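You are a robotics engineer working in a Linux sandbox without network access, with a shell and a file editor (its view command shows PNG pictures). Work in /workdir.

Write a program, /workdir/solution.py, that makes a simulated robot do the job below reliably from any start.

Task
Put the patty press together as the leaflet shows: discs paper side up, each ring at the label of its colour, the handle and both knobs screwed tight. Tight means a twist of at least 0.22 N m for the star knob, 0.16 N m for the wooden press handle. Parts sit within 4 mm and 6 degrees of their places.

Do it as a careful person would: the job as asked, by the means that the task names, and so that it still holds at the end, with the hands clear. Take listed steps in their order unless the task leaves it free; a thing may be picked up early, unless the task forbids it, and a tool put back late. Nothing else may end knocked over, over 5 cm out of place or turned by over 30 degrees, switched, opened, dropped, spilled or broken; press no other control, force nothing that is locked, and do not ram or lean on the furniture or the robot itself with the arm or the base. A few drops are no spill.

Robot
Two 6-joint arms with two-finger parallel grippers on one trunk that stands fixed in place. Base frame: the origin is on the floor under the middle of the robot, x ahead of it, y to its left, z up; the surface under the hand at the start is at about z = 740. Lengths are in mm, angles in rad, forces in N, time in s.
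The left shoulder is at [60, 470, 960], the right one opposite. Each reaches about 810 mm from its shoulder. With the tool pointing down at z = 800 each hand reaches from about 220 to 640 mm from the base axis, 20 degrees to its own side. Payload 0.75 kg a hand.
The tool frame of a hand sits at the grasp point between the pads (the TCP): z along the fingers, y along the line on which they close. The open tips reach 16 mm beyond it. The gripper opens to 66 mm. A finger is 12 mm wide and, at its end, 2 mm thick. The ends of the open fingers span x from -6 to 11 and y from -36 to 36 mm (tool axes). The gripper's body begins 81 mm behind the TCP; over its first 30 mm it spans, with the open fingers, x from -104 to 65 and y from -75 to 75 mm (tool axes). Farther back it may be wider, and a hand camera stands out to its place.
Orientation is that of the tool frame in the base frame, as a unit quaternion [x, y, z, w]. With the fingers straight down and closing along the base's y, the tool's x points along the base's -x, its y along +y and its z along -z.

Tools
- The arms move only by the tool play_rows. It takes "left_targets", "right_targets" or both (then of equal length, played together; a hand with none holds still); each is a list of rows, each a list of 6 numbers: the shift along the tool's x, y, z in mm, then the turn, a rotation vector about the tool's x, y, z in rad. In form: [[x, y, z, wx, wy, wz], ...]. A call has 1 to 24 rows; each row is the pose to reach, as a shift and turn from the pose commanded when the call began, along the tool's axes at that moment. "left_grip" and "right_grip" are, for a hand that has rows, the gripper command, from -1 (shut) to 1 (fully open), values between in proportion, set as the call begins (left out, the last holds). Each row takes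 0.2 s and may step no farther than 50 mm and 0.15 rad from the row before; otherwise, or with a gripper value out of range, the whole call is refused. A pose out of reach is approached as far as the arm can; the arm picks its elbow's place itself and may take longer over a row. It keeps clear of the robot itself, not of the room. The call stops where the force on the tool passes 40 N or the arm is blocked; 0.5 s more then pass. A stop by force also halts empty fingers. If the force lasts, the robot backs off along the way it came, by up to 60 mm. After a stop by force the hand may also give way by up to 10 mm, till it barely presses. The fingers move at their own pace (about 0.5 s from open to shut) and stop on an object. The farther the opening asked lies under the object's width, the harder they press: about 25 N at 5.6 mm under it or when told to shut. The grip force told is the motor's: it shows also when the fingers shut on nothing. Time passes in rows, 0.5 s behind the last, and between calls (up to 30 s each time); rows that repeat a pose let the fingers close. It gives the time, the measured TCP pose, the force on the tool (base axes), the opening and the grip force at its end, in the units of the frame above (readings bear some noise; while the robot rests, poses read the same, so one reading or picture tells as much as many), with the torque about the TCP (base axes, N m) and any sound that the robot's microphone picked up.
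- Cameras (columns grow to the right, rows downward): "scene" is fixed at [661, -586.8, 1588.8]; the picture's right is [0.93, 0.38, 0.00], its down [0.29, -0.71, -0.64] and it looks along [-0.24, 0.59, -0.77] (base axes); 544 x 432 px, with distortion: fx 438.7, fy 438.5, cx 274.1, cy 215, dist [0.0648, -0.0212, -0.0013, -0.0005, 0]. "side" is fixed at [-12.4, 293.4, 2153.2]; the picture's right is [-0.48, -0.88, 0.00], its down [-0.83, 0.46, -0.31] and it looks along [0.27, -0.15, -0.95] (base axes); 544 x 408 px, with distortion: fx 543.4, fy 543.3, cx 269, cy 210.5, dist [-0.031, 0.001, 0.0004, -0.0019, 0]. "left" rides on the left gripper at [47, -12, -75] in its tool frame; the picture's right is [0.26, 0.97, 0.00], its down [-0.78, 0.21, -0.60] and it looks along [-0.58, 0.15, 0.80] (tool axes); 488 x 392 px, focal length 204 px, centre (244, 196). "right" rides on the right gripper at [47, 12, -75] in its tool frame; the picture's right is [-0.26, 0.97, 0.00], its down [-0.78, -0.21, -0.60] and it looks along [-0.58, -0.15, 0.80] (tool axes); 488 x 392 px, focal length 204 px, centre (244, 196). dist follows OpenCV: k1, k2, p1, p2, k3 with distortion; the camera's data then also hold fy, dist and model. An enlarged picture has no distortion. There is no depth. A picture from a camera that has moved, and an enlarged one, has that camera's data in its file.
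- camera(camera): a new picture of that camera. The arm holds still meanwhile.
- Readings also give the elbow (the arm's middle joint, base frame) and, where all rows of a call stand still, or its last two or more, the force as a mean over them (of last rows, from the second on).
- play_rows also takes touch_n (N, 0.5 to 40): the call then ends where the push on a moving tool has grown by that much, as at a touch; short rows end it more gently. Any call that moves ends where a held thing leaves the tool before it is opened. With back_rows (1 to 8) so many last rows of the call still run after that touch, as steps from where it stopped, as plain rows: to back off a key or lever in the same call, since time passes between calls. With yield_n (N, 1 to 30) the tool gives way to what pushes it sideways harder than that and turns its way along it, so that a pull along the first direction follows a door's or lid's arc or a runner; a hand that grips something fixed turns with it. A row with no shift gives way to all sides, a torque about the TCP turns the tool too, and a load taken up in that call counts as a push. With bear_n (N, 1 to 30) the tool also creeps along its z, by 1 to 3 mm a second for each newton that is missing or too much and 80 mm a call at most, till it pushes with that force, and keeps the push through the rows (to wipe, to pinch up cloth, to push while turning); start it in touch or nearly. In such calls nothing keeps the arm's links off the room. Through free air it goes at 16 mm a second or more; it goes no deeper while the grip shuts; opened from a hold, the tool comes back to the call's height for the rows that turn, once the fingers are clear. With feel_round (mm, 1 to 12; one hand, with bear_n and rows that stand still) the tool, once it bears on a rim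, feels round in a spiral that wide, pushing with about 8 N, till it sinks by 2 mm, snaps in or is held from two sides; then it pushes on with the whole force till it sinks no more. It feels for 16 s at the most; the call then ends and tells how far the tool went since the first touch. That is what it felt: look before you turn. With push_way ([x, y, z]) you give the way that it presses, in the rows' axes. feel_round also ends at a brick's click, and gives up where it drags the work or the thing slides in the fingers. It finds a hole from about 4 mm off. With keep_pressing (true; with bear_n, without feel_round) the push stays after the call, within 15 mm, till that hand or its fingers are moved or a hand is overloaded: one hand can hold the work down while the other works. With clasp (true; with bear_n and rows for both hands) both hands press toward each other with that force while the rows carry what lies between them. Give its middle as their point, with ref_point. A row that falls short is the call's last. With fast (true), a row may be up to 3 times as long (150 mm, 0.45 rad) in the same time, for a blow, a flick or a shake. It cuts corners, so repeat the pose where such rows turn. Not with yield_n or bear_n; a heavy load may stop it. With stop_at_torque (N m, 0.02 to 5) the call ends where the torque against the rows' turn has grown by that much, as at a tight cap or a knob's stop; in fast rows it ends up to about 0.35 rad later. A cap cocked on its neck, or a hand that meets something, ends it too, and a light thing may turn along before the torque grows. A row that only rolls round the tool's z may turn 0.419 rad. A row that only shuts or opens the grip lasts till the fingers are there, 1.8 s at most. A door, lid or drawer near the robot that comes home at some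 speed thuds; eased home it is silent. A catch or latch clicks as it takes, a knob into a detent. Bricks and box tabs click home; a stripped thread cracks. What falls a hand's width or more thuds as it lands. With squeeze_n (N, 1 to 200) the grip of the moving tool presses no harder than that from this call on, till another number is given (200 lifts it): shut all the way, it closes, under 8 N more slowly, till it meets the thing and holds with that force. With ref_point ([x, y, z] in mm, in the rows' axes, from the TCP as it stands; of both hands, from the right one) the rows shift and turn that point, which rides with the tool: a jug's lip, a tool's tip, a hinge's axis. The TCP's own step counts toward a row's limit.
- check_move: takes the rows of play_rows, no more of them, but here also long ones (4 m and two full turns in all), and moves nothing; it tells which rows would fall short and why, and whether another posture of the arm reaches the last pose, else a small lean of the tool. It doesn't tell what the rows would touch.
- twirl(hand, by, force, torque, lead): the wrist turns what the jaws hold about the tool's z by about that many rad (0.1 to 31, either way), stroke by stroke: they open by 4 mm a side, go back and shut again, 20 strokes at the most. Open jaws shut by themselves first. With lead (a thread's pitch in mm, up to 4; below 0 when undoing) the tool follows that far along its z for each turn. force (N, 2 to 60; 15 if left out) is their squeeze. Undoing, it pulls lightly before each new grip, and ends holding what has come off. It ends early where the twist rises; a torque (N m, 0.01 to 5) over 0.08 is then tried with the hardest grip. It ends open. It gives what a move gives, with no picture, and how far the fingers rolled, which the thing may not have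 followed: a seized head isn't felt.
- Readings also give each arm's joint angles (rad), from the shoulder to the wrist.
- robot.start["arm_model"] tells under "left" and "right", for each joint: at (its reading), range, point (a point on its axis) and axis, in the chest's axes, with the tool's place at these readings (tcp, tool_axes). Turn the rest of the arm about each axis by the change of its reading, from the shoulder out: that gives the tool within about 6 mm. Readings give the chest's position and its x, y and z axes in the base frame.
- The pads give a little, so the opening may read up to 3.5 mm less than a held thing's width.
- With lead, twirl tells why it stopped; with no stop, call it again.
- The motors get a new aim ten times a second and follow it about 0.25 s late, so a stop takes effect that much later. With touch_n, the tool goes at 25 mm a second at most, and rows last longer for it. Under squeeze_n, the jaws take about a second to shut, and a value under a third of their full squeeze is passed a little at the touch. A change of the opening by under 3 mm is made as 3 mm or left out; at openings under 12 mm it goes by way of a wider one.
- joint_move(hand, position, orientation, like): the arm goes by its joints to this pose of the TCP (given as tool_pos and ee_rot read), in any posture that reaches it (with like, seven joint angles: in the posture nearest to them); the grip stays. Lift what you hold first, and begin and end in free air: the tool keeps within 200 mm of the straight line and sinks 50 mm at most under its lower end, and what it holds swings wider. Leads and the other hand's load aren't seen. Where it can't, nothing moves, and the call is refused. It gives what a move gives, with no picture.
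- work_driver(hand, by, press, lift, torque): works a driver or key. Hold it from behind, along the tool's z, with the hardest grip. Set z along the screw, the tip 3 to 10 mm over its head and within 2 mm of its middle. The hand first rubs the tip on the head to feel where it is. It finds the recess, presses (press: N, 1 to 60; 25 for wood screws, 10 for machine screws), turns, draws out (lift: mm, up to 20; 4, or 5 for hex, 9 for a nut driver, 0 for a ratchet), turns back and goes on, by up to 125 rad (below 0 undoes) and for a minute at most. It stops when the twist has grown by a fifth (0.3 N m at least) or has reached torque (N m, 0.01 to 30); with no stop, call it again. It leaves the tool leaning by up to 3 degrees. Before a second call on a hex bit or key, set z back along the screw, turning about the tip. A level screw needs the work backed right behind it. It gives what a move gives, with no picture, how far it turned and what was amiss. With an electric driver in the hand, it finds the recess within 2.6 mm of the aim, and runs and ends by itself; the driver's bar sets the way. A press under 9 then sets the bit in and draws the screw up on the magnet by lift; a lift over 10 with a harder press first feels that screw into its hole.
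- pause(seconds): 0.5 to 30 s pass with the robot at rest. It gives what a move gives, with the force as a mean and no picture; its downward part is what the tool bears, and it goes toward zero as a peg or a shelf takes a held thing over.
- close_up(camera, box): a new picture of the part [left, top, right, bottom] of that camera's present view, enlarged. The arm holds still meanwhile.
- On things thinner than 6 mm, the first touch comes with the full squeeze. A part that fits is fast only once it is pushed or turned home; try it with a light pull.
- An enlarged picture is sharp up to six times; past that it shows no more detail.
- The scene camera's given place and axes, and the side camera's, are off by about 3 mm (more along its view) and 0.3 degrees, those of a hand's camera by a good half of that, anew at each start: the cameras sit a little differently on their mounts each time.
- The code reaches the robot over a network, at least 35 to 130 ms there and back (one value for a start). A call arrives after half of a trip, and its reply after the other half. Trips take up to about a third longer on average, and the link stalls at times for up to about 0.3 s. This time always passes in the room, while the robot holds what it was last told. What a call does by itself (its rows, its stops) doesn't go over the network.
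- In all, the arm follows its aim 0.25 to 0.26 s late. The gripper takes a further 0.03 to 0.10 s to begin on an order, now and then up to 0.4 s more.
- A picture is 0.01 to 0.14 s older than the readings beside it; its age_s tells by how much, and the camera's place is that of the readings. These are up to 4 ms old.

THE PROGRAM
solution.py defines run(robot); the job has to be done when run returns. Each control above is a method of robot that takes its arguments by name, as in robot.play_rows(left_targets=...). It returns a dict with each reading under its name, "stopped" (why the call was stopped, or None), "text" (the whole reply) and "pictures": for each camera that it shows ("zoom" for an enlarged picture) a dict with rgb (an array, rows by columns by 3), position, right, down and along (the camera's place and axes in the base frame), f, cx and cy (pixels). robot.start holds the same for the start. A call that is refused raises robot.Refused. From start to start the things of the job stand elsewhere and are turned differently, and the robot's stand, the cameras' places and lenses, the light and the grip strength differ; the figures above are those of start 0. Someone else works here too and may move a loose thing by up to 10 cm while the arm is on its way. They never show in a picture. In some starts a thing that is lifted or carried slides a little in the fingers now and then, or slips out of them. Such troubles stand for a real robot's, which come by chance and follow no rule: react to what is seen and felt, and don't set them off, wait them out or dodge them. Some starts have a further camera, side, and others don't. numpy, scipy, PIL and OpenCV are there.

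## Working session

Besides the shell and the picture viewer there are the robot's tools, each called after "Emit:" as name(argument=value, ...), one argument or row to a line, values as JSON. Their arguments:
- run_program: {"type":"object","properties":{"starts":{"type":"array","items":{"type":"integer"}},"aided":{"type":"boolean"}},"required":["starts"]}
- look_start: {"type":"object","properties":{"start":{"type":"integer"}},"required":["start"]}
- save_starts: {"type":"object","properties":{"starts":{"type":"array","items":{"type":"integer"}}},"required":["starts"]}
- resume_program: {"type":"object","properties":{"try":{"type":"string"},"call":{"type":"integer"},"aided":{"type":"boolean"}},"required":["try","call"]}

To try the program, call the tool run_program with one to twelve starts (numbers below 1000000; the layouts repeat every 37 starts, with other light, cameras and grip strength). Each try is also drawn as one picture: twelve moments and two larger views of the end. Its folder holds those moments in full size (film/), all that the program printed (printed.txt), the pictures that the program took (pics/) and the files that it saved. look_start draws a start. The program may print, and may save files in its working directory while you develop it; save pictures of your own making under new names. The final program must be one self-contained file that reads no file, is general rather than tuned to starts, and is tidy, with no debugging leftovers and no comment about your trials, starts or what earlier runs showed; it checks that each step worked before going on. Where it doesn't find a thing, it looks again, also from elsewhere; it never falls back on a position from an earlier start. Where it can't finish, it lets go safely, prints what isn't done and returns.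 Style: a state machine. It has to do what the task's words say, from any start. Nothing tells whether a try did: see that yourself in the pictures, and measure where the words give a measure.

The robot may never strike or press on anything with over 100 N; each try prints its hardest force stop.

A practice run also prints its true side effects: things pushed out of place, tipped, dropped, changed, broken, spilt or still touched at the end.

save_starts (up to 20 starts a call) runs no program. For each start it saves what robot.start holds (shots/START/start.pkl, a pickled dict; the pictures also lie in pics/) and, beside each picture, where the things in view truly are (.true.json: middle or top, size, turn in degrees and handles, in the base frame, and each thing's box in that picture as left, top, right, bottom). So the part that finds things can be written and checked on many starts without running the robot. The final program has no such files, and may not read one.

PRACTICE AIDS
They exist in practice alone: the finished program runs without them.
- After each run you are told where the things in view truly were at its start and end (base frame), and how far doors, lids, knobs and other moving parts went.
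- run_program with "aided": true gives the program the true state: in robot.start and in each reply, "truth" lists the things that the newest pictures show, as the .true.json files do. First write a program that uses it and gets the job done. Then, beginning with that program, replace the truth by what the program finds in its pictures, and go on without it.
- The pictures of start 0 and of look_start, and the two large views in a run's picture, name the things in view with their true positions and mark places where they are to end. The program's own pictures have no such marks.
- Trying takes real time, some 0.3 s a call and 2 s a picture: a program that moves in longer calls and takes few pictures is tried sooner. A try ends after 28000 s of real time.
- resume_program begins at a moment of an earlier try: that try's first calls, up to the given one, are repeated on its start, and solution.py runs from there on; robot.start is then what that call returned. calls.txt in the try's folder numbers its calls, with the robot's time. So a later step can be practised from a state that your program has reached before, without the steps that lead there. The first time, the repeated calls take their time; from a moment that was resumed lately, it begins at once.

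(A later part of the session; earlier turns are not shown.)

View /workdir/tmp/m.png

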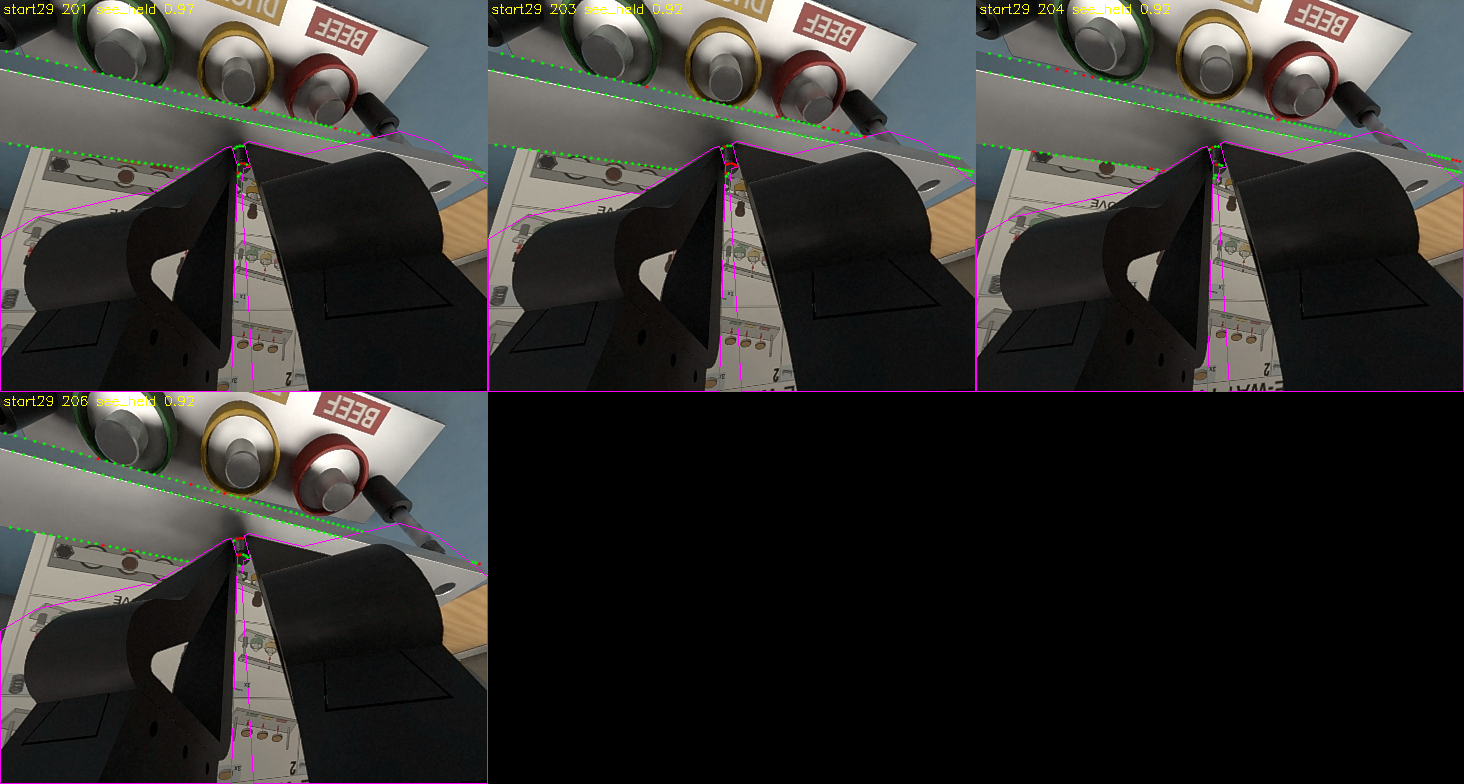

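```bash
cd /workdir && n=$(grep -n "\] insert knob" runs/032_start30/notes.txt | head -1 | cut -d: -f1); tail -n +$((n-22)) runs/032_start30/notes.txt | grep -v "track_base\|base  \|find_on_press\|torque grew" | sed 's/  */ /g' | cut -c1-140 | head -230
```

```text
 come_down_to 5 calls [-0.3 -0.6 -1.2 -0. 0.2 0. ]
 fit283 see_held knob sup 0.84 n 112 [-0. -0.1 0. -0.1 -0. -0.1]
 held [ 1.5 -0. 23.4] w 32.1 
 lower 11 calls [ 0.9 1. -0.6 0.4 0. -0.2] [ 32.4 -214.5 -14.4] 0.0 0.6 1.8 3.1 3.2 4.8 1.5 1.6 1.3 
[1921] choose knob on the t=2080 cpu=180 real=2485
 plan knob left 42 1.4 2.1 [389.2 -42.9 752. ] None
[1921] approach knob on the t=2080 cpu=180 real=2486
[1929] grasp knob on the t=2100 cpu=181 real=2497
 come_down_to 6 calls [-1.2 0.6 -2.1 0.5 0.3 -0.1]
 fit285 locate knob sup 0.65 n 109 [-1.2 0.1 -0.1 -0.1 0.2 -0.2]
 at [388.4 -42.7 740. ] [ 32.3 -215.4 -14. ] 
 lower 9 calls [ 0.7 0.1 0.2 0. -0.3 0.3] [ 32.5 -216.1 1.8] 0.9 0.3 1.1 0.8 0.1 0.5 0.7 
 fit286 see_held knob sup 0.66 n 81 [-0.6 0.2 0.3 0.1 -0. 0.2]
 slid? sup 0.67 n 82 [-0.7 0.2 0.4 0.1 -0. 0.2]
 held [11.3 0.2 19.5] w 32.1 
[1951] carry knob on the t=2118 cpu=182 real=2512
 fit287 see_held knob sup 0.62 n 76 [ 0. 0.1 -0. 0.1 0. 0.1]
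 slid? sup 0.62 n 76 [ 0. -0. -0. 0.1 0. 0.1]
 held [11.3 0.2 19.5] w 32.1 
[1957] insert knob on the t=2127 cpu=183 real=2522
 come_down_to 3 calls [-0.6 0.1 -1. 0.2 0.1 0. ]
 fit289 see_held knob sup 0.67 n 81 [-0. 0.2 0. -0. 0. 0. ]
 slid? sup 0.65 n 79 [-0. 0.1 0. -0. 0. 0. ]
 held [11.3 0.2 19.5] w 32.1 
 lower 10 calls [-0.9 0.3 -0.9 0. 0.4 -0.1] [-136.9 1. 96.9] 0.8 0.3 0.3 0.3 0.4 0.5 0.6 0.8 1.0 1.0 
 circle 3 calls -40 [-136.8 1.5 97.1] Mz 0.21 w 32.1
[1985] screw knob on the t=2151 cpu=184 real=2567
 strokes right 0.0 first 0 span 0 cost inf
 strokes left 48 first 14 span 90 cost 12.7
 fit292 locate knob sup 0.65 n 109 [ 0.3 -0.5 1.3 0.1 0.4 45.3]
 at [628.9 88.6 850.2] [-137. 0.1 96.2] 
 come_down_to 6 calls [-1.5 -2.5 -0.1 0.2 0.3 -0.2]
 lower 4 calls [ 0.8 1.6 -0.5 -0.2 -0.2 0.4] [-135.3 -0.5 112.7] 2.0 1.8 
 circle 3 calls -81 [-137.3 -0.1 112.4] Mz 0.30 w 32.1
 fit294 locate knob sup 0.68 n 111 [ 0.3 0.1 0.6 0.3 -0.2 58. ]
 at [629.2 88.7 850.3] [-137.1 0.2 96.3] 
 circle 3 calls 58 [-136.3 -1.4 115.4] Mz -0.10 w 51.1
 lower 3 calls [ 0.3 1.3 -0.4 0.5 0.3 0.4] [-135.6 -0.1 112.7] 2.1 1.4 
 circle 3 calls -57 [-136.6 0.1 111.7] Mz 0.26 w 32.3
 fit296 locate knob sup 0.64 n 105 [ 0.1 0.1 0.1 -0. -0. 0. ]
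 at [629.2 88.7 850.1] [-137.3 0.3 96.1] 
 circle 3 calls 60 [-135.3 -1.5 116.5] Mz -0.19 w 51.3
 lower 4 calls [-0.6 -1.9 0.7 -0.3 -0. -0.2] [-139. 0.3 111.4] 1.7 1.4 2.0 
 circle 3 calls -60 [-136.7 0.2 111.5] Mz 0.26 w 32.1
 fit298 locate knob sup 0.59 n 97 [-0. -0. -0. 0. -0. -0.1]
 at [629.2 88.7 849.8] [-137.3 0.3 95.8] 
 circle 3 calls 59 [-136.8 0. 115.5] Mz -0.10 w 51.1
 lower 2 calls [ 1.6 0.4 0.7 -0.1 -0.3 0.4] [-136.3 -1.5 111.1] 1.7 
 circle 3 calls -59 [-137.8 -0.1 110.9] Mz 0.32 w 32.1
 fit300 locate knob sup 0.62 n 102 [ 0. -0.1 0. -0. -0. -0.3]
 at [629.2 88.6 849.7] [-137.4 0.3 95.7] 
 circle 3 calls 59 [-136.8 -2. 114.1] Mz -0.17 w 51.1
 lower 4 calls [-0.4 -2.3 1.5 0. 0. -0.4] [-139.3 0. 110.2] 2.7 2.3 
 circle 3 calls -59 [-137.2 0.2 110.2] Mz 0.27 w 32.1
 fit302 locate knob sup 0.63 n 103 [-0.1 -0. 0. -0. -0. 0.2]
 at [629.1 88.5 849.4] [-137.5 0.4 95.4] 
 circle 3 calls 60 [-136.4 -1. 115. ] Mz -0.16 w 51.1
 lower 3 calls [ 0.3 0.1 1.4 -0.2 0.3 0.3] [-136.8 -0.3 110. ] 1.8 0.3 
 circle 3 calls -60 [-137.2 0.2 110.2] Mz 0.31 w 32.1
 fit304 locate knob sup 0.59 n 97 [ 0.1 0. -0.1 0. 0. -0.5]
 at [629.2 88.6 849.1] [-137.5 0.3 95.1] 
 circle 3 calls 59 [-136.5 -1.5 114.5] Mz -0.16 w 51.1
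 lower 3 calls [0. 0.1 0.1 0.1 0.1 0.7] [-136.9 0. 111. ] 2.1 0.1 
 circle 3 calls -59 [-136.8 0.3 110.5] Mz 0.29 w 32.3
 fit306 locate knob sup 0.61 n 101 [-0.1 0.1 0. -0. 0.1 -0.3]
 at [629.1 88.6 848.9] [-137.6 0.4 94.9] 
 circle 3 calls 59 [-135.6 -1.1 114.8] Mz -0.13 w 51.3
 lower 4 calls [ 0.4 -1.1 1.8 -0.3 -0.3 -0.1] [-138. -0.6 109.1] 2.4 1.1 
 circle 3 calls -59 [-137.8 0. 108.7] Mz 0.25 w 32.1
 fit308 locate knob sup 0.64 n 105 [-0. -0.1 -0. -0. 0. 0.5]
 at [629.1 88.6 848.6] [-137.5 0.3 94.6] 
 circle 3 calls 60 [-137.1 -1. 114.4] Mz -0.17 w 51.1
 lower 4 calls [-0.4 -0.3 0.3 -0.1 0.3 0.5] [-137.4 0.3 110.3] 2.1 1.5 0.5 
 circle 3 calls -60 [-137.4 0.5 109.1] Mz 0.33 w 32.1
 fit310 locate knob sup 0.62 n 102 [ 0. 0.2 0.1 0. -0.1 -0.3]
 at [629.1 88.7 848.4] [-137.6 0.5 94.4] 
 circle 3 calls 59 [-136.4 1.4 120.2] Mz -0.15 w 51.1
 lower 7 calls [ 0.5 -0.7 0.9 -1.1 0.3 -0.3] [-137.6 -0.6 109.4] 1.0 0.8 0.7 1.1 1.0 0.9 
 circle 3 calls -59 [-138. 0. 108.] Mz 0.27 w 32.1
 fit312 locate knob sup 0.63 n 103 [-0.1 -0. -0. 0. 0.1 0.1]
 at [629. 88.7 848.1] [-137.7 0.4 94.1] 
 circle 3 calls 60 [-136.4 -1.6 112.6] Mz -0.13 w 51.1
 lower 3 calls [ 0.7 1.2 0.5 -0. 0.1 0.8] [-135.7 -0.5 109.6] 2.0 1.4 
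 circle 3 calls -60 [-137.4 0.4 109. ] Mz 0.32 w 32.1
 fit314 locate knob sup 0.62 n 103 [ 0.1 -0.3 0. -0. -0.1 -0.9]
 at [629.1 88.5 847.9] [-137.5 0.3 93.9] 
 circle 3 calls 59 [-137.5 -0.5 113.2] Mz -0.14 w 51.1
 lower 4 calls [ 0.1 0.8 1.2 0.3 -0.1 0.3] [-136.2 0.1 108.8] 0.2 0.7 0.8 
 circle 3 calls -59 [-137.1 0.4 108.4] Mz 0.29 w 32.1
 fit316 locate knob sup 0.65 n 106 [ 0.1 0.3 -0.1 0. 0.1 -0.8]
 at [629.1 88.7 847.6] [-137.7 0.4 93.6] 
 circle 3 calls 59 [-136.3 -0.8 113. ] Mz -0.18 w 51.1
 lower 3 calls [ 0.9 0.2 0.5 -0.1 0.3 0.5] [-136.7 -0.9 109. ] 1.0 0.9 
 circle 3 calls -59 [-138.1 0. 108.6] Mz 0.29 w 32.1
 fit318 locate knob sup 0.61 n 101 [-0. -0. 0.1 -0. -0. -0.4]
 at [629.1 88.7 847.4] [-137.8 0.4 93.4] 
 circle 3 calls 59 [-137.2 0.8 114. ] Mz -0.17 w 51.1
 lower 5 calls [-0. 0.6 0.7 -0.6 0.2 0.1] [-136.4 0.2 108.8] 0.7 0.8 0.8 0.6 
 circle 3 calls -59 [-137.2 0.4 108.5] Mz 0.27 w 32.1
 fit320 locate knob sup 0.63 n 104 [-0. -0.1 0.1 0. 0. -0.4]
 at [629.1 88.7 847.3] [-137.8 0.5 93.3] 
 circle 3 calls 59 [-137.5 -1.5 111.2] Mz -0.14 w 51.1
 lower 3 calls [0.3 0.7 1.9 0.4 0. 1.2] [-136.3 -0.1 107.4] 1.7 0.7 
 circle 3 calls -59 [-137. 0.6 106.9] Mz 0.32 w 32.1
 fit322 locate knob sup 0.62 n 103 [-0.1 -0.1 -0.3 -0. -0. -1. ]
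 at [629. 88.6 846.8] [-137.8 0.5 92.8] 
 circle 3 calls 59 [-137.1 -0.9 112.8] Mz -0.14 w 51.1
 lower 3 calls [ 1. 0.2 1.3 -0.4 0.3 0.4] [-136.6 -0.9 107.5] 0.7 1.0 
 circle 3 calls -58 [-138.6 0.1 107. ] Mz 0.32 w 32.1
 fit324 locate knob sup 0.62 n 101 [-0. -0. 0.2 0. 0. -0.6]
 at [629. 88.6 846.7] [-137.9 0.5 92.7] 
 circle 3 calls 59 [-138.1 -0.1 113.4] Mz -0.14 w 51.1
 lower 4 calls [ 0.2 0.6 0.9 0.1 -0. 0.2] [-136.4 -0.1 107.8] 0.4 0.8 0.6 
 circle 3 calls -59 [-138. 0.4 107.2] Mz 0.26 w 32.1
 fit326 locate knob sup 0.59 n 97 [ 0. 0.1 0.1 -0. 0.1 -0.1]
 at [629. 88.6 846.5] [-137.9 0.5 92.5] 
 circle 3 calls 59 [-136.4 -0.5 112.8] Mz -0.16 w 51.1
 lower 3 calls [ 0.4 0.5 -0.3 0. 0.3 0.5] [-136.4 -0.3 108.9] 1.4 0.7 
 circle 3 calls -59 [-138.5 0.5 107.5] Mz 0.28 w 32.1
 fit328 locate knob sup 0.63 n 104 [ 0.1 0. 0. -0. -0.1 -0.8]
 at [629.1 88.7 846.3] [-137.9 0.5 92.3] 
 circle 3 calls 59 [-136.5 -0.8 112. ] Mz -0.14 w 51.1
 lower 3 calls [ 1.2 1. 0.7 -0.2 0.2 0.4] [-135.8 -1. 107.6] 1.6 1.6 
 circle 3 calls -59 [-138. 0.2 107.4] Mz 0.29 w 32.1
 fit330 locate knob sup 0.62 n 101 [-0.1 -0. -0.1 0. 0.1 -1.2]
 at [629. 88.6 845.9] [-137.9 0.5 91.9] 
 circle 3 calls 58 [-135.8 -1.3 111.7] Mz -0.15 w 51.1
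 lower 3 calls [ 0.5 0.6 1. -0.1 0.3 0.8] [-136.4 -0.4 106.9] 1.5 0.7 
 circle 3 calls -58 [-137.7 0.4 106.5] Mz 0.31 w 32.1
 fit332 locate knob sup 0.64 n 105 [-0. -0.1 0. -0. -0. -0.6]
 at [629. 88.6 845.7] [-137.9 0.4 91.7] 
 circle 3 calls 59 [-136.6 -0.5 112. ] Mz -0.16 w 51.1
 lower 4 calls [-0.5 -0.3 1.4 -0.4 0.2 0.6] [-137.4 0.4 106.3] 1.5 0.9 0.5 
 circle 3 calls -59 [-137.7 0.5 105.2] Mz 0.33 w 32.1
 fit334 locate knob sup 0.55 n 91 [-0. -0. -0.1 -0. -0. -0.2]
 at [628.9 88.6 845.4] [-137.9 0.6 91.4] 
 circle 3 calls 59 [-135.6 0.1 112.9] Mz -0.19 w 51.1
 lower 4 calls [ 0.2 0.5 -0. -0.2 -0. 0. ] [-136.4 -0.1 107.4] 2.1 0.5 0.6 
 circle 3 calls -59 [-137.4 0.7 107.4] Mz 0.31 w 32.1
 fit336 locate knob sup 0.66 n 108 [-0. -0.3 0.1 0.1 -0. -0.6]
 at [628.9 88.4 845.2] [-137.7 0.5 91.2] 
 circle 3 calls 59 [-137.7 -0.2 110.7] Mz -0.15 w 51.1
 lower 4 calls [0.2 0.7 1.6 0.1 0.2 0.3] [-136.3 -0. 105.6] 0.8 0.7 0.7 
 circle 3 calls -59 [-138.2 0.3 104.7] Mz 0.28 w 32.1
 fit338 locate knob sup 0.62 n 101 [-0.1 0.1 0.1 -0. 0. -0.3]
 at [628.8 88.4 845. ] [-137.8 0.5 91. ] 
 circle 3 calls 59 [-138.8 0.5 111.8] Mz -0.11 w 51.1
 lower 4 calls [-0.2 0.2 0.1 0.2 0.2 0.1] [-136.8 0.2 106.9] 0.9 0.4 0.3 
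 circle 3 calls -59 [-138.1 0.5 105.3] Mz 0.33 w 32.1
 fit340 locate knob sup 0.62 n 101 [ 0.1 -0.1 -0.1 0. -0. -0.7]
 at [628.9 88.4 844.7] [-137.8 0.6 90.7] 
 circle 3 calls 59 [-137.9 -1.2 109. ] Mz -0.18 w 51.1
 lower 3 calls [ 0.2 0.1 0.6 0.4 -0.2 0.1] [-136.9 -0.1 106.2] 0.1 0.2 
 circle 3 calls -59 [-137.9 0.7 105.8] Mz 0.27 w 32.1
 fit342 locate knob sup 0.65 n 107 [-0. 0.3 0.1 -0. 0.1 -0.6]
 at [628.9 88.6 844.5] [-137.9 0.5 90.5] 
 circle 3 calls 59 [-138.2 -1.3 111. ] Mz -0.14 w 51.1
 lower 5 calls [-0.2 -0.9 1.6 0.3 0.6 0.1] [-137.9 0.1 104.9] 1.5 1.0 0.5 0.9 
 circle 3 calls -59 [-138.3 0.4 102.9] Mz 0.33 w 32.1
 fit344 locate knob sup 0.61 n 101 [ 0. -0. 0. 0. -0. 0.1]
 at [628.9 88.6 844.3] [-137.9 0.6 90.3] 
 circle 3 calls 60 [-137.7 -0.2 111.2] Mz -0.15 w 51.1
 lower 3 calls [ 1.3 -0. 0.7 -0.1 0.1 0.4] [-136.8 -1.3 105.6] 1.1 1.3 
 circle 3 calls -59 [-139. 0.2 104.8] Mz 0.26 w 32.1
 fit346 locate knob sup 0.60 n 99 [-0.1 0.1 -0. 0. 0. -1. ]
 at [628.8 88.7 844. ] [-138. 0.6 90. ] 
 circle 3 calls 58 [-136.6 -2.1 108.4] Mz -0.13 w 51.1
 lower 2 calls [ 1.3 1.2 -0.1 0. 0.1 1. ] [-135.6 -1.1 106. ] 1.8 
 circle 3 calls -58 [-138.6 0.5 105.6] Mz 0.29 w 32.1
 fit348 locate knob sup 0.63 n 104 [ 0. -0.2 0.1 0. 0. -1.6]
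 at [628.9 88.6 843.8] [-138. 0.6 89.8] 
 circle 3 calls 58 [-135.5 0.6 111.2] Mz -0.14 w 51.1
 lower 4 calls [ 0.5 -0.3 1.7 -0.5 -0.2 0.3] [-137.2 -0.5 104.1] 0.5 0.2 0.6 
 circle 3 calls -58 [-138.1 0.7 104.5] Mz 0.30 w 32.1
 fit350 locate knob sup 0.62 n 102 [ 0. -0.1 -0. -0. -0. -0.4]
 at [628.9 88.5 843.6] [-137.9 0.5 89.6] 
 circle 3 calls 59 [-138.2 -0.3 109.9] Mz -0.16 w 51.1
 lower 3 calls [-0.1 -0.3 -0.2 0. 0.2 0.1] [-137.3 0.1 105.7] 0.4 0.3 
 circle 3 calls -59 [-138.3 0.3 105.1] Mz 0.26 w 32.1
 fit352 locate knob sup 0.62 n 101 [-0. 0.1 -0.1 0. -0. -0.1]
 at [628.9 88.6 843.2] [-137.9 0.6 89.2] 
 circle 3 calls 59 [-138.1 -0.2 109.5] Mz -0.13 w 51.1
 lower 3 calls [ 0. 0.4 -0.1 0.1 -0.1 0.4] [-136.6 0. 105.3] 0.9 0.4 
 circle 3 calls -59 [-137.9 0.6 105. ] Mz 0.23 w 32.1
 fit354 locate knob sup 0.61 n 101 [ 0. -0. -0.1 -0. 0.1 0.2]
 at [628.9 88.6 842.9] [-137.9 0.6 88.9] 
 circle 3 calls 60 [-137.3 -0.7 110. ] Mz -0.17 w 51.1
 lower 4 calls [ 0.2 0.5 0.8 -0. 0.3 0.7] [-136.5 -0.1 104.1] 1.1 1.2 0.6 
 circle 3 calls -59 [-138. 0.6 103.4] Mz 0.37 w 32.1
 fit356 locate knob sup 0.62 n 102 [ 0.1 -0.2 0.1 0. -0. -0.7]
 at [629. 88.5 842.9] [-137.9 0.5 88.9] 
 circle 3 calls 59 [-138.1 0.2 109.3] Mz -0.12 w 51.1
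 lower 4 calls [-0.2 0.2 -0.3 -0. 0.4 0.2] [-136.9 0.2 105.1] 1.0 0.7 0.2 
 circle 3 calls -59 [-137.7 1. 104.6] Mz 0.29 w 32.1
 fit358 locate knob sup 0.63 n 103 [ 0. 0.1 -0.1 0. -0. -1.3]
 at [629. 88.5 842.5] [-137.9 0.5 88.5] 
 circle 3 calls 58 [-138.3 -0.8 108.5] Mz -0.17 w 51.1
 lower 4 calls [0.3 0.4 0.3 0.5 0.2 0.2] [-136.5 -0.2 104.2] 0.9 1.6 0.5 
 circle 3 calls -58 [-138.3 0.4 103.2] Mz 0.30 w 32.1
 fit360 locate knob sup 0.63 n 103 [-0.1 0. 0.1 -0. 0.1 -0.5]
 at [629. 88.6 842.3] [-138. 0.5 88.3] 
 circle 3 calls 59 [-138.5 -0.8 107.1] Mz -0.12 w 51.1
 lower 3 calls [-0.4 0.2 0.3 0.4 0.4 0.3] [-136.9 0.5 104. ] 0.4 0.5 
 circle 3 calls -59 [-137.7 0.7 103.5] Mz 0.40 w 32.1
 fit362 locate knob sup 0.62 n 102 [ 0. 0.2 0. -0. -0. -0.7]
 at [629. 88.7 842.1] [-138. 0.6 88.1] 
 circle 3 calls 59 [-136.9 -0.6 108.8] Mz -0.15 w 51.1
 lower 4 calls [ 0.1 0.3 1.3 -0.2 0.3 0.4] [-136.6 -0. 102.8] 0.3 0.2 0.4 
 circle 3 calls -59 [-131.9 2.5 103.2] Mz 0.56 w 35.7
 fit364 locate knob sup 0.66 n 104 [-0.2 -0.1 0.3 0.1 -0.1 33.7]
 at [628.8 88.6 842.1] [-137.9 0.6 88.1] 
 circle 3 calls 93 [-140. -3.4 106.4] Mz -0.23 w 50.7
 TROUBLE the hand is held up
[2527] recover knob on the t=2762 cpu=199 real=3745
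[2540] choose knob on the t=2773 cpu=199 real=3752
[2540] inspect knob on the t=2773 cpu=199 real=3752
[2544] choose knob on the t=2778 cpu=201 real=3757
[2544] screw knob on the t=2778 cpu=201 real=3757
 strokes right 0.0 first 0 span 0 cost inf
 strokes left 48 first 14 span 90 cost 12.4
 fit378 locate knob sup 0.62 n 106 [-0.7 0.3 -0.4 -0.1 0.4 -0.1]
 at [628.3 89.3 842.2] [-137. -0. 88.2] 
 come_down_to 5 calls [ 2.4 -3.7 15.5 -0.4 -0.2 0.2]
 lower 0 calls [ 2.4 -3.7 9.5 -0.4 -0.2 0.2] [-140.3 -3. 94.7] 4.1 
 fit380 locate knob sup 0.42 n 69 [-3.1 1.2 -0.1 -0.3 -0. 46.8]
 fit381 locate knob sup 0.56 n 91 [-6.4 0.9 0. -0.4 -0.2 2.2]
 at [621.9 90.6 842.1] [-137.2 -6.4 88.1] 
 TROUBLE the knob isn't on its thread
[2563] recover knob on the t=2798 cpu=202 real=3795
[2575] choose knob on the t=2809 cpu=202 real=3801
```

```bash
cd /workdir && ls && wc -l src/* && cat mk && cat src/i_plan.py
```

```text
__pycache__
brief
dev.py
exp
mk
mkexp
pics
py
runs
shots
solution.py
src
start0
sub.py
tmp
tools_montage.py
   113 src/a_geom.py
   113 src/b_shapes.py
   181 src/c_fit.py
   201 src/d_parts.py
    56 src/e_kin.py
   318 src/f_hand.py
   136 src/g_find.py
   363 src/h_world.py
   343 src/i_plan.py
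   503 src/j_job.py
  2327 total
#!/bin/bash
# mk            -> final file;  mk spy [extra files] -> with logging;  mk resume RUN CALL [extra files]
cd /workdir; cat src/[a-y]_*.py > solution.py
if [ "$1" = spy ]; then shift; cat exp/spy.py "$@" >> solution.py; fi
if [ "$1" = resume ]; then cat exp/spy.py "${@:4}" >> solution.py
python3 - "$2" "$3" >> solution.py <<'P'
import pickle,sys
L=pickle.load(open('runs/'+sys.argv[1]+'/log.pkl','rb')); n=int(sys.argv[2])
print('RESUME=pickle.loads(%r)'%pickle.dumps((L['snaps'][n],{k:v for k,v in L['start'].items() if k!='truth'},n)))
P
fi
python3 -m py_compile solution.py

# ---------------------------------------------------------------------------
# Planning: which hand takes a part, how it leans, and where the part is set down between
# ---------------------------------------------------------------------------

LEANS = (0, 8, 16, 23, 30, 36, 42, 48, 53, 58, 70, 82, 95, 110, 122, -15, -30, -40, -55, -70, -82, -95, -110, -122)
SPIN = 15 * DEG
RELAY_COST = 3.0


def pad_of(kind):
    """The point of the tool that comes to lie on a part's axis."""
    depth = {DISC: 3.5, BAR: 4.0}.get(kind, 8.0)
    return np.array([3.4 - 0.2 * depth, 0, 15.7 - depth])


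def grasp(kind, lean):
    """The tool's pose on a part, in the part's axes; lean is in degrees."""
    R, pad = pointing(0, lean * DEG), pad_of(kind)
    tips = (np.array([(-1.6, 0, 15.7), (8.3, 0, 15.7)]) - pad) @ R[2]
    return pose(max(kind.grip, kind.floor + 1.5 - tips.min()) * UP - R @ pad, R)


def opening(kind):
    return min(OPEN, kind.width + 18)


@functools.cache
def fingers(kind):
    return finger_skin(opening(kind))


@dataclass
class Way:
    """A pose of a hand on a part."""
    hand: Hand
    lean: float
    tool: np.ndarray
    cost: float
    grip: np.ndarray = None     # the tool's pose in the part's axes

    def follow(self, kind, T):
        """Moves the tool's pose along with a part that is found at T."""
        spin = heading((inv(T) @ self.tool @ inv(self.grip))[:, 0])
        period = {BAR: math.pi, KNOB: math.pi / 3}.get(kind)
        self.tool = T @ upright((0, 0, 0), round(spin / period) * period if period else spin) @ self.grip


def cost_of(hand, kind, tool, room, lift, margin=4):
    """How awkward a pose of the tool is, and that pose raised by lift; infinite if it won't do."""
    if tool[2, 2] > -0.5:
        return math.inf
    postures = [hand.angles_for(T) for T in (tool, shifted(tool, lift * UP))]
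    slack = min(map(hand.link.slack, postures))
    if slack < 0:
        return math.inf
    body, tips = room.clearance(apply(tool, GRIPPER_BODY)), room.clearance(apply(tool, fingers(kind)), 0)
    if body < margin or tips < 2:
        return math.inf
    lean, (_, _, _, twist, _, roll) = math.acos(-tool[2, 2]), np.abs(postures[0])
    return (10 * max(0, 0.3 - slack) + 60 * max(0, 0.12 - slack) + 8 / body + 5 / tips - 0.6
            + 1.6 * lean ** 2 + 0.3 * twist + 0.1 * roll ** 2)


def spins_for(kind, T, free):
    """Turns about a part's axis from which it may be held; free, where the part's own turn is still open."""
    if T[2, 2] < 0.7:
        down = heading(-T[2, :3])
        return np.array([down, down + math.pi])
    if kind is BAR:
        return np.r_[3:10, 15:22] * SPIN
    if kind is KNOB and not free:
        return np.arange(6) * 60 * DEG
    return np.arange(24) * SPIN - heading(T[:, 0])


def costs_round(hand, kind, T, lean, spins, room, lift):
    tools = [T @ upright((0, 0, 0), spin) @ grasp(kind, lean) for spin in spins]
    return tools, np.array([cost_of(hand, kind, tool, room, lift) for tool in tools])


def ways(hands, kind, T, room, free=False, lift=45.0, turning=False, only=None):
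    """The best way to hold a part at T for each hold; if turning, with room to turn it clockwise.

    A hold is what stays while the part is carried: the hand, its lean and, for the bar, its turn about the stud.
    """
    found, spins = {}, spins_for(kind, T, free)
    for hand in hands:
        if norm(T[:3, 3] - hand.link.shoulder) > 810:
            continue
        for lean in LEANS:
            if (only is not None and not any(hold[:2] == (hand, lean) for hold in only)) or (
                    T[2, 2] > 0.95 and abs(lean) > 60):
                continue
            tools, costs = costs_round(hand, kind, T, lean, spins, room, lift)
            if turning:
                costs = np.max([np.roll(costs, k) for k in range(4)], axis=0)
            for k in np.argsort(costs)[:np.isfinite(costs).sum()]:
                hold = hand, lean, round(spins[k] / SPIN) % 12 if kind is BAR else 0
                found.setdefault(hold, Way(hand, lean, tools[k], costs[k] + 1.5 * hand.failures[lean], inv(T) @ tools[k]))
    return found


def cramped_ways(hands, thing, room):
    """Ways to hold a part where the usual ones are blocked: at finer angles, higher up, or rolled round a lying one."""
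    kind, T, found = thing.kind, thing.T, []
    twists = (0, -12, 12, -24, 24) if not thing.stands else (0,) if kind in (KNOB, BAR) else (0, 7.5)
    spins = [spin + twist * DEG for spin in spins_for(kind, T, False) for twist in twists]
    rises = (0, 6) if thing.stands and kind not in (DISC, BAR) else (0,)
    for lean, spin, rise in itertools.product(range(-124, 125, 4), spins, rises):
        tool = T @ upright((0, 0, 0), spin) @ grasp(kind, lean)
        rise = max(rise, TABLE + 1.5 - apply(tool, fingers(kind))[:, 2].min())
        tool = shifted(tool, rise * UP)
        for hand in hands if rise <= 6 else ():
            cost = cost_of(hand, kind, tool, room, 45.0, 2) + 0.3 * rise + 1.5 * hand.failures[lean]
            if np.isfinite(cost):
                found.append(Way(hand, lean, tool, cost, inv(T) @ tool))
    return found


@dataclass
class Move:
    """A pick and a put; spot is the part's pose on the table, or None if it goes into the press."""
    pick: Way = None
    put: Way = None
    spot: np.ndarray = None
    cost: float = math.inf


def cheapest_of(*plans):
    return min(plans, key=lambda plan: plan.cost, default=Move())


def joined(picks, puts, spot=None):
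    return cheapest_of(*(Move(way, puts[key], spot, way.cost + puts[key].cost) for key, way in picks.items() if key in puts))


def free_spots(world, room, kind, reachers):
    """Points of the table with room for a part, the roomy ones that are handy for two hands first."""
    low, high = world.ground.outline.min(0), world.ground.outline.max(0)
    rim = np.array([level(angle) for angle in np.arange(0, 2 * math.pi, 0.15)])
    spots = []
    for x in np.arange(low[0], high[0], 10.0):
        for y in np.arange(low[1], high[1], 10.0):
            spot = np.array([x, y, TABLE])
            reach = [norm(spot - hand.link.shoulder) for hand in reachers]
            if max(reach) < 760 and world.ground.depth(spot) > kind.radius / 2 + 18 and room.clearance(spot[None], 0) >= 22:
                margin = room.clearance(spot + max(kind.radius, 22) * rim, 0)
                if margin >= 4:
                    spots.append((sum(max(0, r - 560) ** 2 for r in reach) + 1e5 / margin
                                  + 20 * norm(spot - world.calibration.base[:3, 3]), x, y))
    kept = []
    for _, x, y in sorted(spots):
        if all(math.hypot(x - other[0], y - other[1]) > 35 for other in kept + world.barred):
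            kept.append(np.array([x, y, 0]))
    return kept


def plan_move(world, hands, thing, slot):
    """The next move that brings a part to its slot: straight there, or by way of the table."""
    kind, room, place = thing.kind, world.room(thing), world.place_of(slot)
    picks = ways(hands, kind, thing.T, room)
    puts = ways(hands, kind, place, room, True, slot.entry - slot.seat + 30, slot.twist > 0)
    best = joined(picks, puts)
    if not puts or kind is BAR:
        return best
    if not picks:
        return plan_shift(world, hands, thing, cramped_ways(hands, thing, room))
    cheapest = [cheapest_of(*found.values()) for found in (picks, puts)]
    least = sum(way.cost for way in cheapest) + RELAY_COST
    spots = free_spots(world, room, kind, [way.hand for way in cheapest]) if best.cost > least else []
    own = [thing.middle * (1, 1, 0)] if spots and not thing.stands and thing.home is None else []
    standing_up = Move()
    for count, spot in enumerate(spots[:30] + own):
        if count >= 6 and np.isfinite(best.cost):
            break
        T = pose(spot + TABLE * UP)
        there = ways(hands, kind, T, room, True, only={*picks, *puts})
        move = joined(picks, there, T)
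        best = cheapest_of(best, replace(move, cost=move.cost + joined(there, puts).cost + RELAY_COST))
        if not thing.stands:
            standing_up = cheapest_of(standing_up, replace(move, cost=move.cost + 2 * RELAY_COST))
    return best if np.isfinite(best.cost) else cheapest_of(standing_up, plan_shift(world, hands, thing, picks.values()))


def plan_shift(world, hands, thing, picks):
    """A move that takes a part as it rests to a spot where it is easier to get at, or to stand up."""
    kind, room, best = thing.kind, world.room(thing), Move()
    picks = sorted(picks, key=lambda way: way.cost)[:12]
    spots = free_spots(world, room, kind, [picks[0].hand]) if picks and thing.home is None else []
    later = world.later_room(kind)
    for count, spot in enumerate(spots[:30]):
        if count >= 4 and np.isfinite(best.cost):
            break
        standing = ways(hands, kind, pose(spot + TABLE * UP), later, True)
        for yaw in np.arange(0, 360, 30) * DEG:
            carry = upright(spot, yaw) @ pose(thing.middle * (-1, -1, 0))
            there = standing if thing.stands else ways(hands, kind, carry @ thing.T, later, only=standing)
            for pick in picks:
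                put = Way(pick.hand, pick.lean, carry @ pick.tool, cost_of(pick.hand, kind, carry @ pick.tool, room, 45.0))
                cost = pick.cost + put.cost + joined(there, standing).cost + (1 if thing.stands else 2) * RELAY_COST
                best = cheapest_of(best, Move(pick, put, carry @ thing.T, cost))
    return best


def plan_best(world, hands, things, slot):
    """The cheapest next move for a slot, and the one of some parts that it takes."""
    plans = []
    for thing in things:
        for thing.T in thing.ways_round():
            plans.append((plan_move(world, hands, thing, slot), thing, thing.T))
    move, thing, T = min(plans, key=lambda plan: plan[0].cost)
    thing.T = T
    return move, thing


def plan_away(world, hands, thing, most=math.inf):
    """A move that takes a part to a better spot, by a pick that costs less than most."""
    room = world.room(thing)
    picks = ways(hands, thing.kind, thing.T, room).values() or cramped_ways(hands, thing, room)
    return plan_shift(world, hands, thing, [way for way in picks if way.cost < most])


def plan_clearing(world, hands, thing):
    """A move that takes a part away in time, if the growing press would make it much harder to get at."""
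    if thing.kind is BAR or norm(thing.middle - world.calibration.base[:3, 3]) > 260:
        return Move()
    later = min((way.cost for way in ways(hands, thing.kind, thing.T, world.later_room(thing.kind)).values()),
                default=math.inf)
    return Move() if later < 2 * RELAY_COST else plan_away(world, hands, thing, later - RELAY_COST)


def plan_unblocking(world, hands, things):
    """A move that takes a neighbour away from parts that can't be got at, and that neighbour."""
    gaps = {other: min(norm(other.middle - thing.middle) for thing in things)
            for other in world.things if other not in things and other.kind is not BAR}
    for other in sorted(gaps, key=gaps.get):
        move = plan_away(world, hands, other) if gaps[other] < 80 else Move()
        if np.isfinite(move.cost):
            return move, other
    return Move(), None


def plan_return(world, thing, pick):
    """The move that takes a held part back to where it last rested on the table."""
    if thing.home is None:
        return Move(pick, pick, thing.table_pose)
    if thing.kind is BAR:
        return Move(pick, Way(pick.hand, pick.lean, thing.home @ inv(thing.T) @ pick.tool, 0), thing.home)
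    for way in ways([pick.hand], thing.kind, thing.home, world.room(), True, only={(pick.hand, pick.lean)}).values():
        return Move(pick, way, thing.home)
    raise Trouble(f"there is no place to put the {thing.kind.name} down")


@dataclass
class Strokes:
    """How a hand screws a part down: from the turn `first` about the part, by span at a time."""
    hand: Hand
    lean: float = 0.0
    first: float = 0.0
    span: float = 0.0
    cost: float = math.inf


def plan_strokes(hand, kind, T, room):
    spins, best = np.arange(0, 2 * math.pi - 0.01, SPIN), Strokes(hand)
    for lean in [lean for lean in LEANS if 0 <= lean <= 50]:
        tools, costs = costs_round(hand, kind, upright(T[:3, 3]), lean, spins, room, 5.0)
        rolls = [hand.angles_for(tool)[5] for tool in tools]
        for first in range(len(spins)):
            worst = costs[first]
            for count in range(1, 17):
                worst = max(worst, costs[first - count])
                if not np.isfinite(worst) or abs(rolls[first - count] - rolls[first - count + 1]) > 1:
                    break
                cost = worst + 20 / count + 1.5 * hand.failures[lean]
                if count >= (6 if kind is KNOB else 4) and cost < best.cost:
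                    best = Strokes(hand, lean, spins[first], count * SPIN, cost)
    return best


def viewpoints(hand, point, room, distance=190.0):
    """Poses from which the hand's camera has a clear view of a point, the handiest first."""
    found = []
    for lean in (0, 15, 30, 45):
        for turn in (0, -0.6, 0.6, -1.2, 1.2):
            R = pointing(heading(point - hand.link.shoulder) + turn, lean * DEG)
            tool = pose(point - R @ (hand.mount[:3, 3] + distance * np.array([-0.25, 0, 0.97])), R)
            gripper = apply(tool, np.vstack([GRIPPER_BODY, finger_skin(OPEN)]))
            if hand.link.slack(hand.angles_for(tool)) > 0.14 and room.clearance(gripper) >= 14:
                found.append((lean + 25 * abs(turn), tool))
    return [tool for _, tool in sorted(found, key=lambda f: f[0])]


def base_views(world, hand, tool, kind, held):
    """Poses near that of a tool that holds a part, from which its camera sees the base; the best first."""
    room, found = world.room(), []
    points = np.vstack([GRIPPER_BODY, finger_skin(hand.width), apply(held, kind.skin)])
    for ahead, aside in itertools.product((0, -55, -110, 55), (0, -55, 55)):
        shift = rot(heading(-tool[:, 0]) * UP) @ (ahead, aside, 0)
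        T = shifted(tool, shift + 0.1 * norm(shift) * UP)
        if not shift.any() or (hand.link.slack(hand.angles_for(T)) > 0.03 and room.clearance(apply(T, points)) >= 8):
            found.append((0.3 * norm(shift) - min(70, world.base_in_view(hand, T, [(kind.shape, T @ held, 2.0)])), T))
    return [T for _, T in sorted(found, key=lambda f: f[0])]


def hover_over(tool, room, points, height=65.0):
    """A pose straight over a tool's pose, and one beside that from which the camera looks down on it."""
    back = max(0.0, -tool[2, 0] - 0.25) * 1.4 * height * level(heading(tool[:, 2]))
    for up in np.arange(height, height + 130, 10):
        over, beside = shifted(tool, up * UP), shifted(tool, up * UP - back)
        if room.clearance(apply(beside, points)) >= 8:
            return over, beside
    return (shifted(tool, height * UP),) * 2


def route(hand, target, room, points):
    """Postures that take the hand to target with points (tool axes) well over all that stands between."""
    start, best, widest = hand.T, None, 2
    for draw_in in (0, 120):
        for height in np.arange(min(start[2, 3], target[2, 3]), 1100, 20):
            stops = [shifted(T, max(0, height - T[2, 3]) * UP) for T in (start, target)]
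            if draw_in:
                middle = hand.pose_at(np.mean([hand.angles_for(T) for T in stops], axis=0))
                stops.insert(1, shifted(middle, draw_in * level(heading(hand.link.shoulder - middle[:3, 3]))))
            if min(hand.link.slack(hand.angles_for(T)) for T in stops) < -0.02:
                continue
            margin = 22
            for q in (q for pair in zip(stops, stops[1:]) for q in hand.arc(*pair, 14.0)):
                cloud = apply(hand.pose_at(q), points)
                margin = min(margin, room.clearance(cloud) if cloud[:, 2].min() > TABLE + 50 else 0)
                if margin <= widest:
                    break
            if margin > widest:
                best, widest = stops, margin
            if widest >= 14:
                break
        if widest >= 14:
            break
    if best is None:
        raise Trouble("there is no clear way for the " + hand.side + " hand")
    return (hand.line(start, best[0]) + [q for pair in zip(best, best[1:]) for q in hand.arc(*pair)]
            + hand.line(best[-1], target))
```

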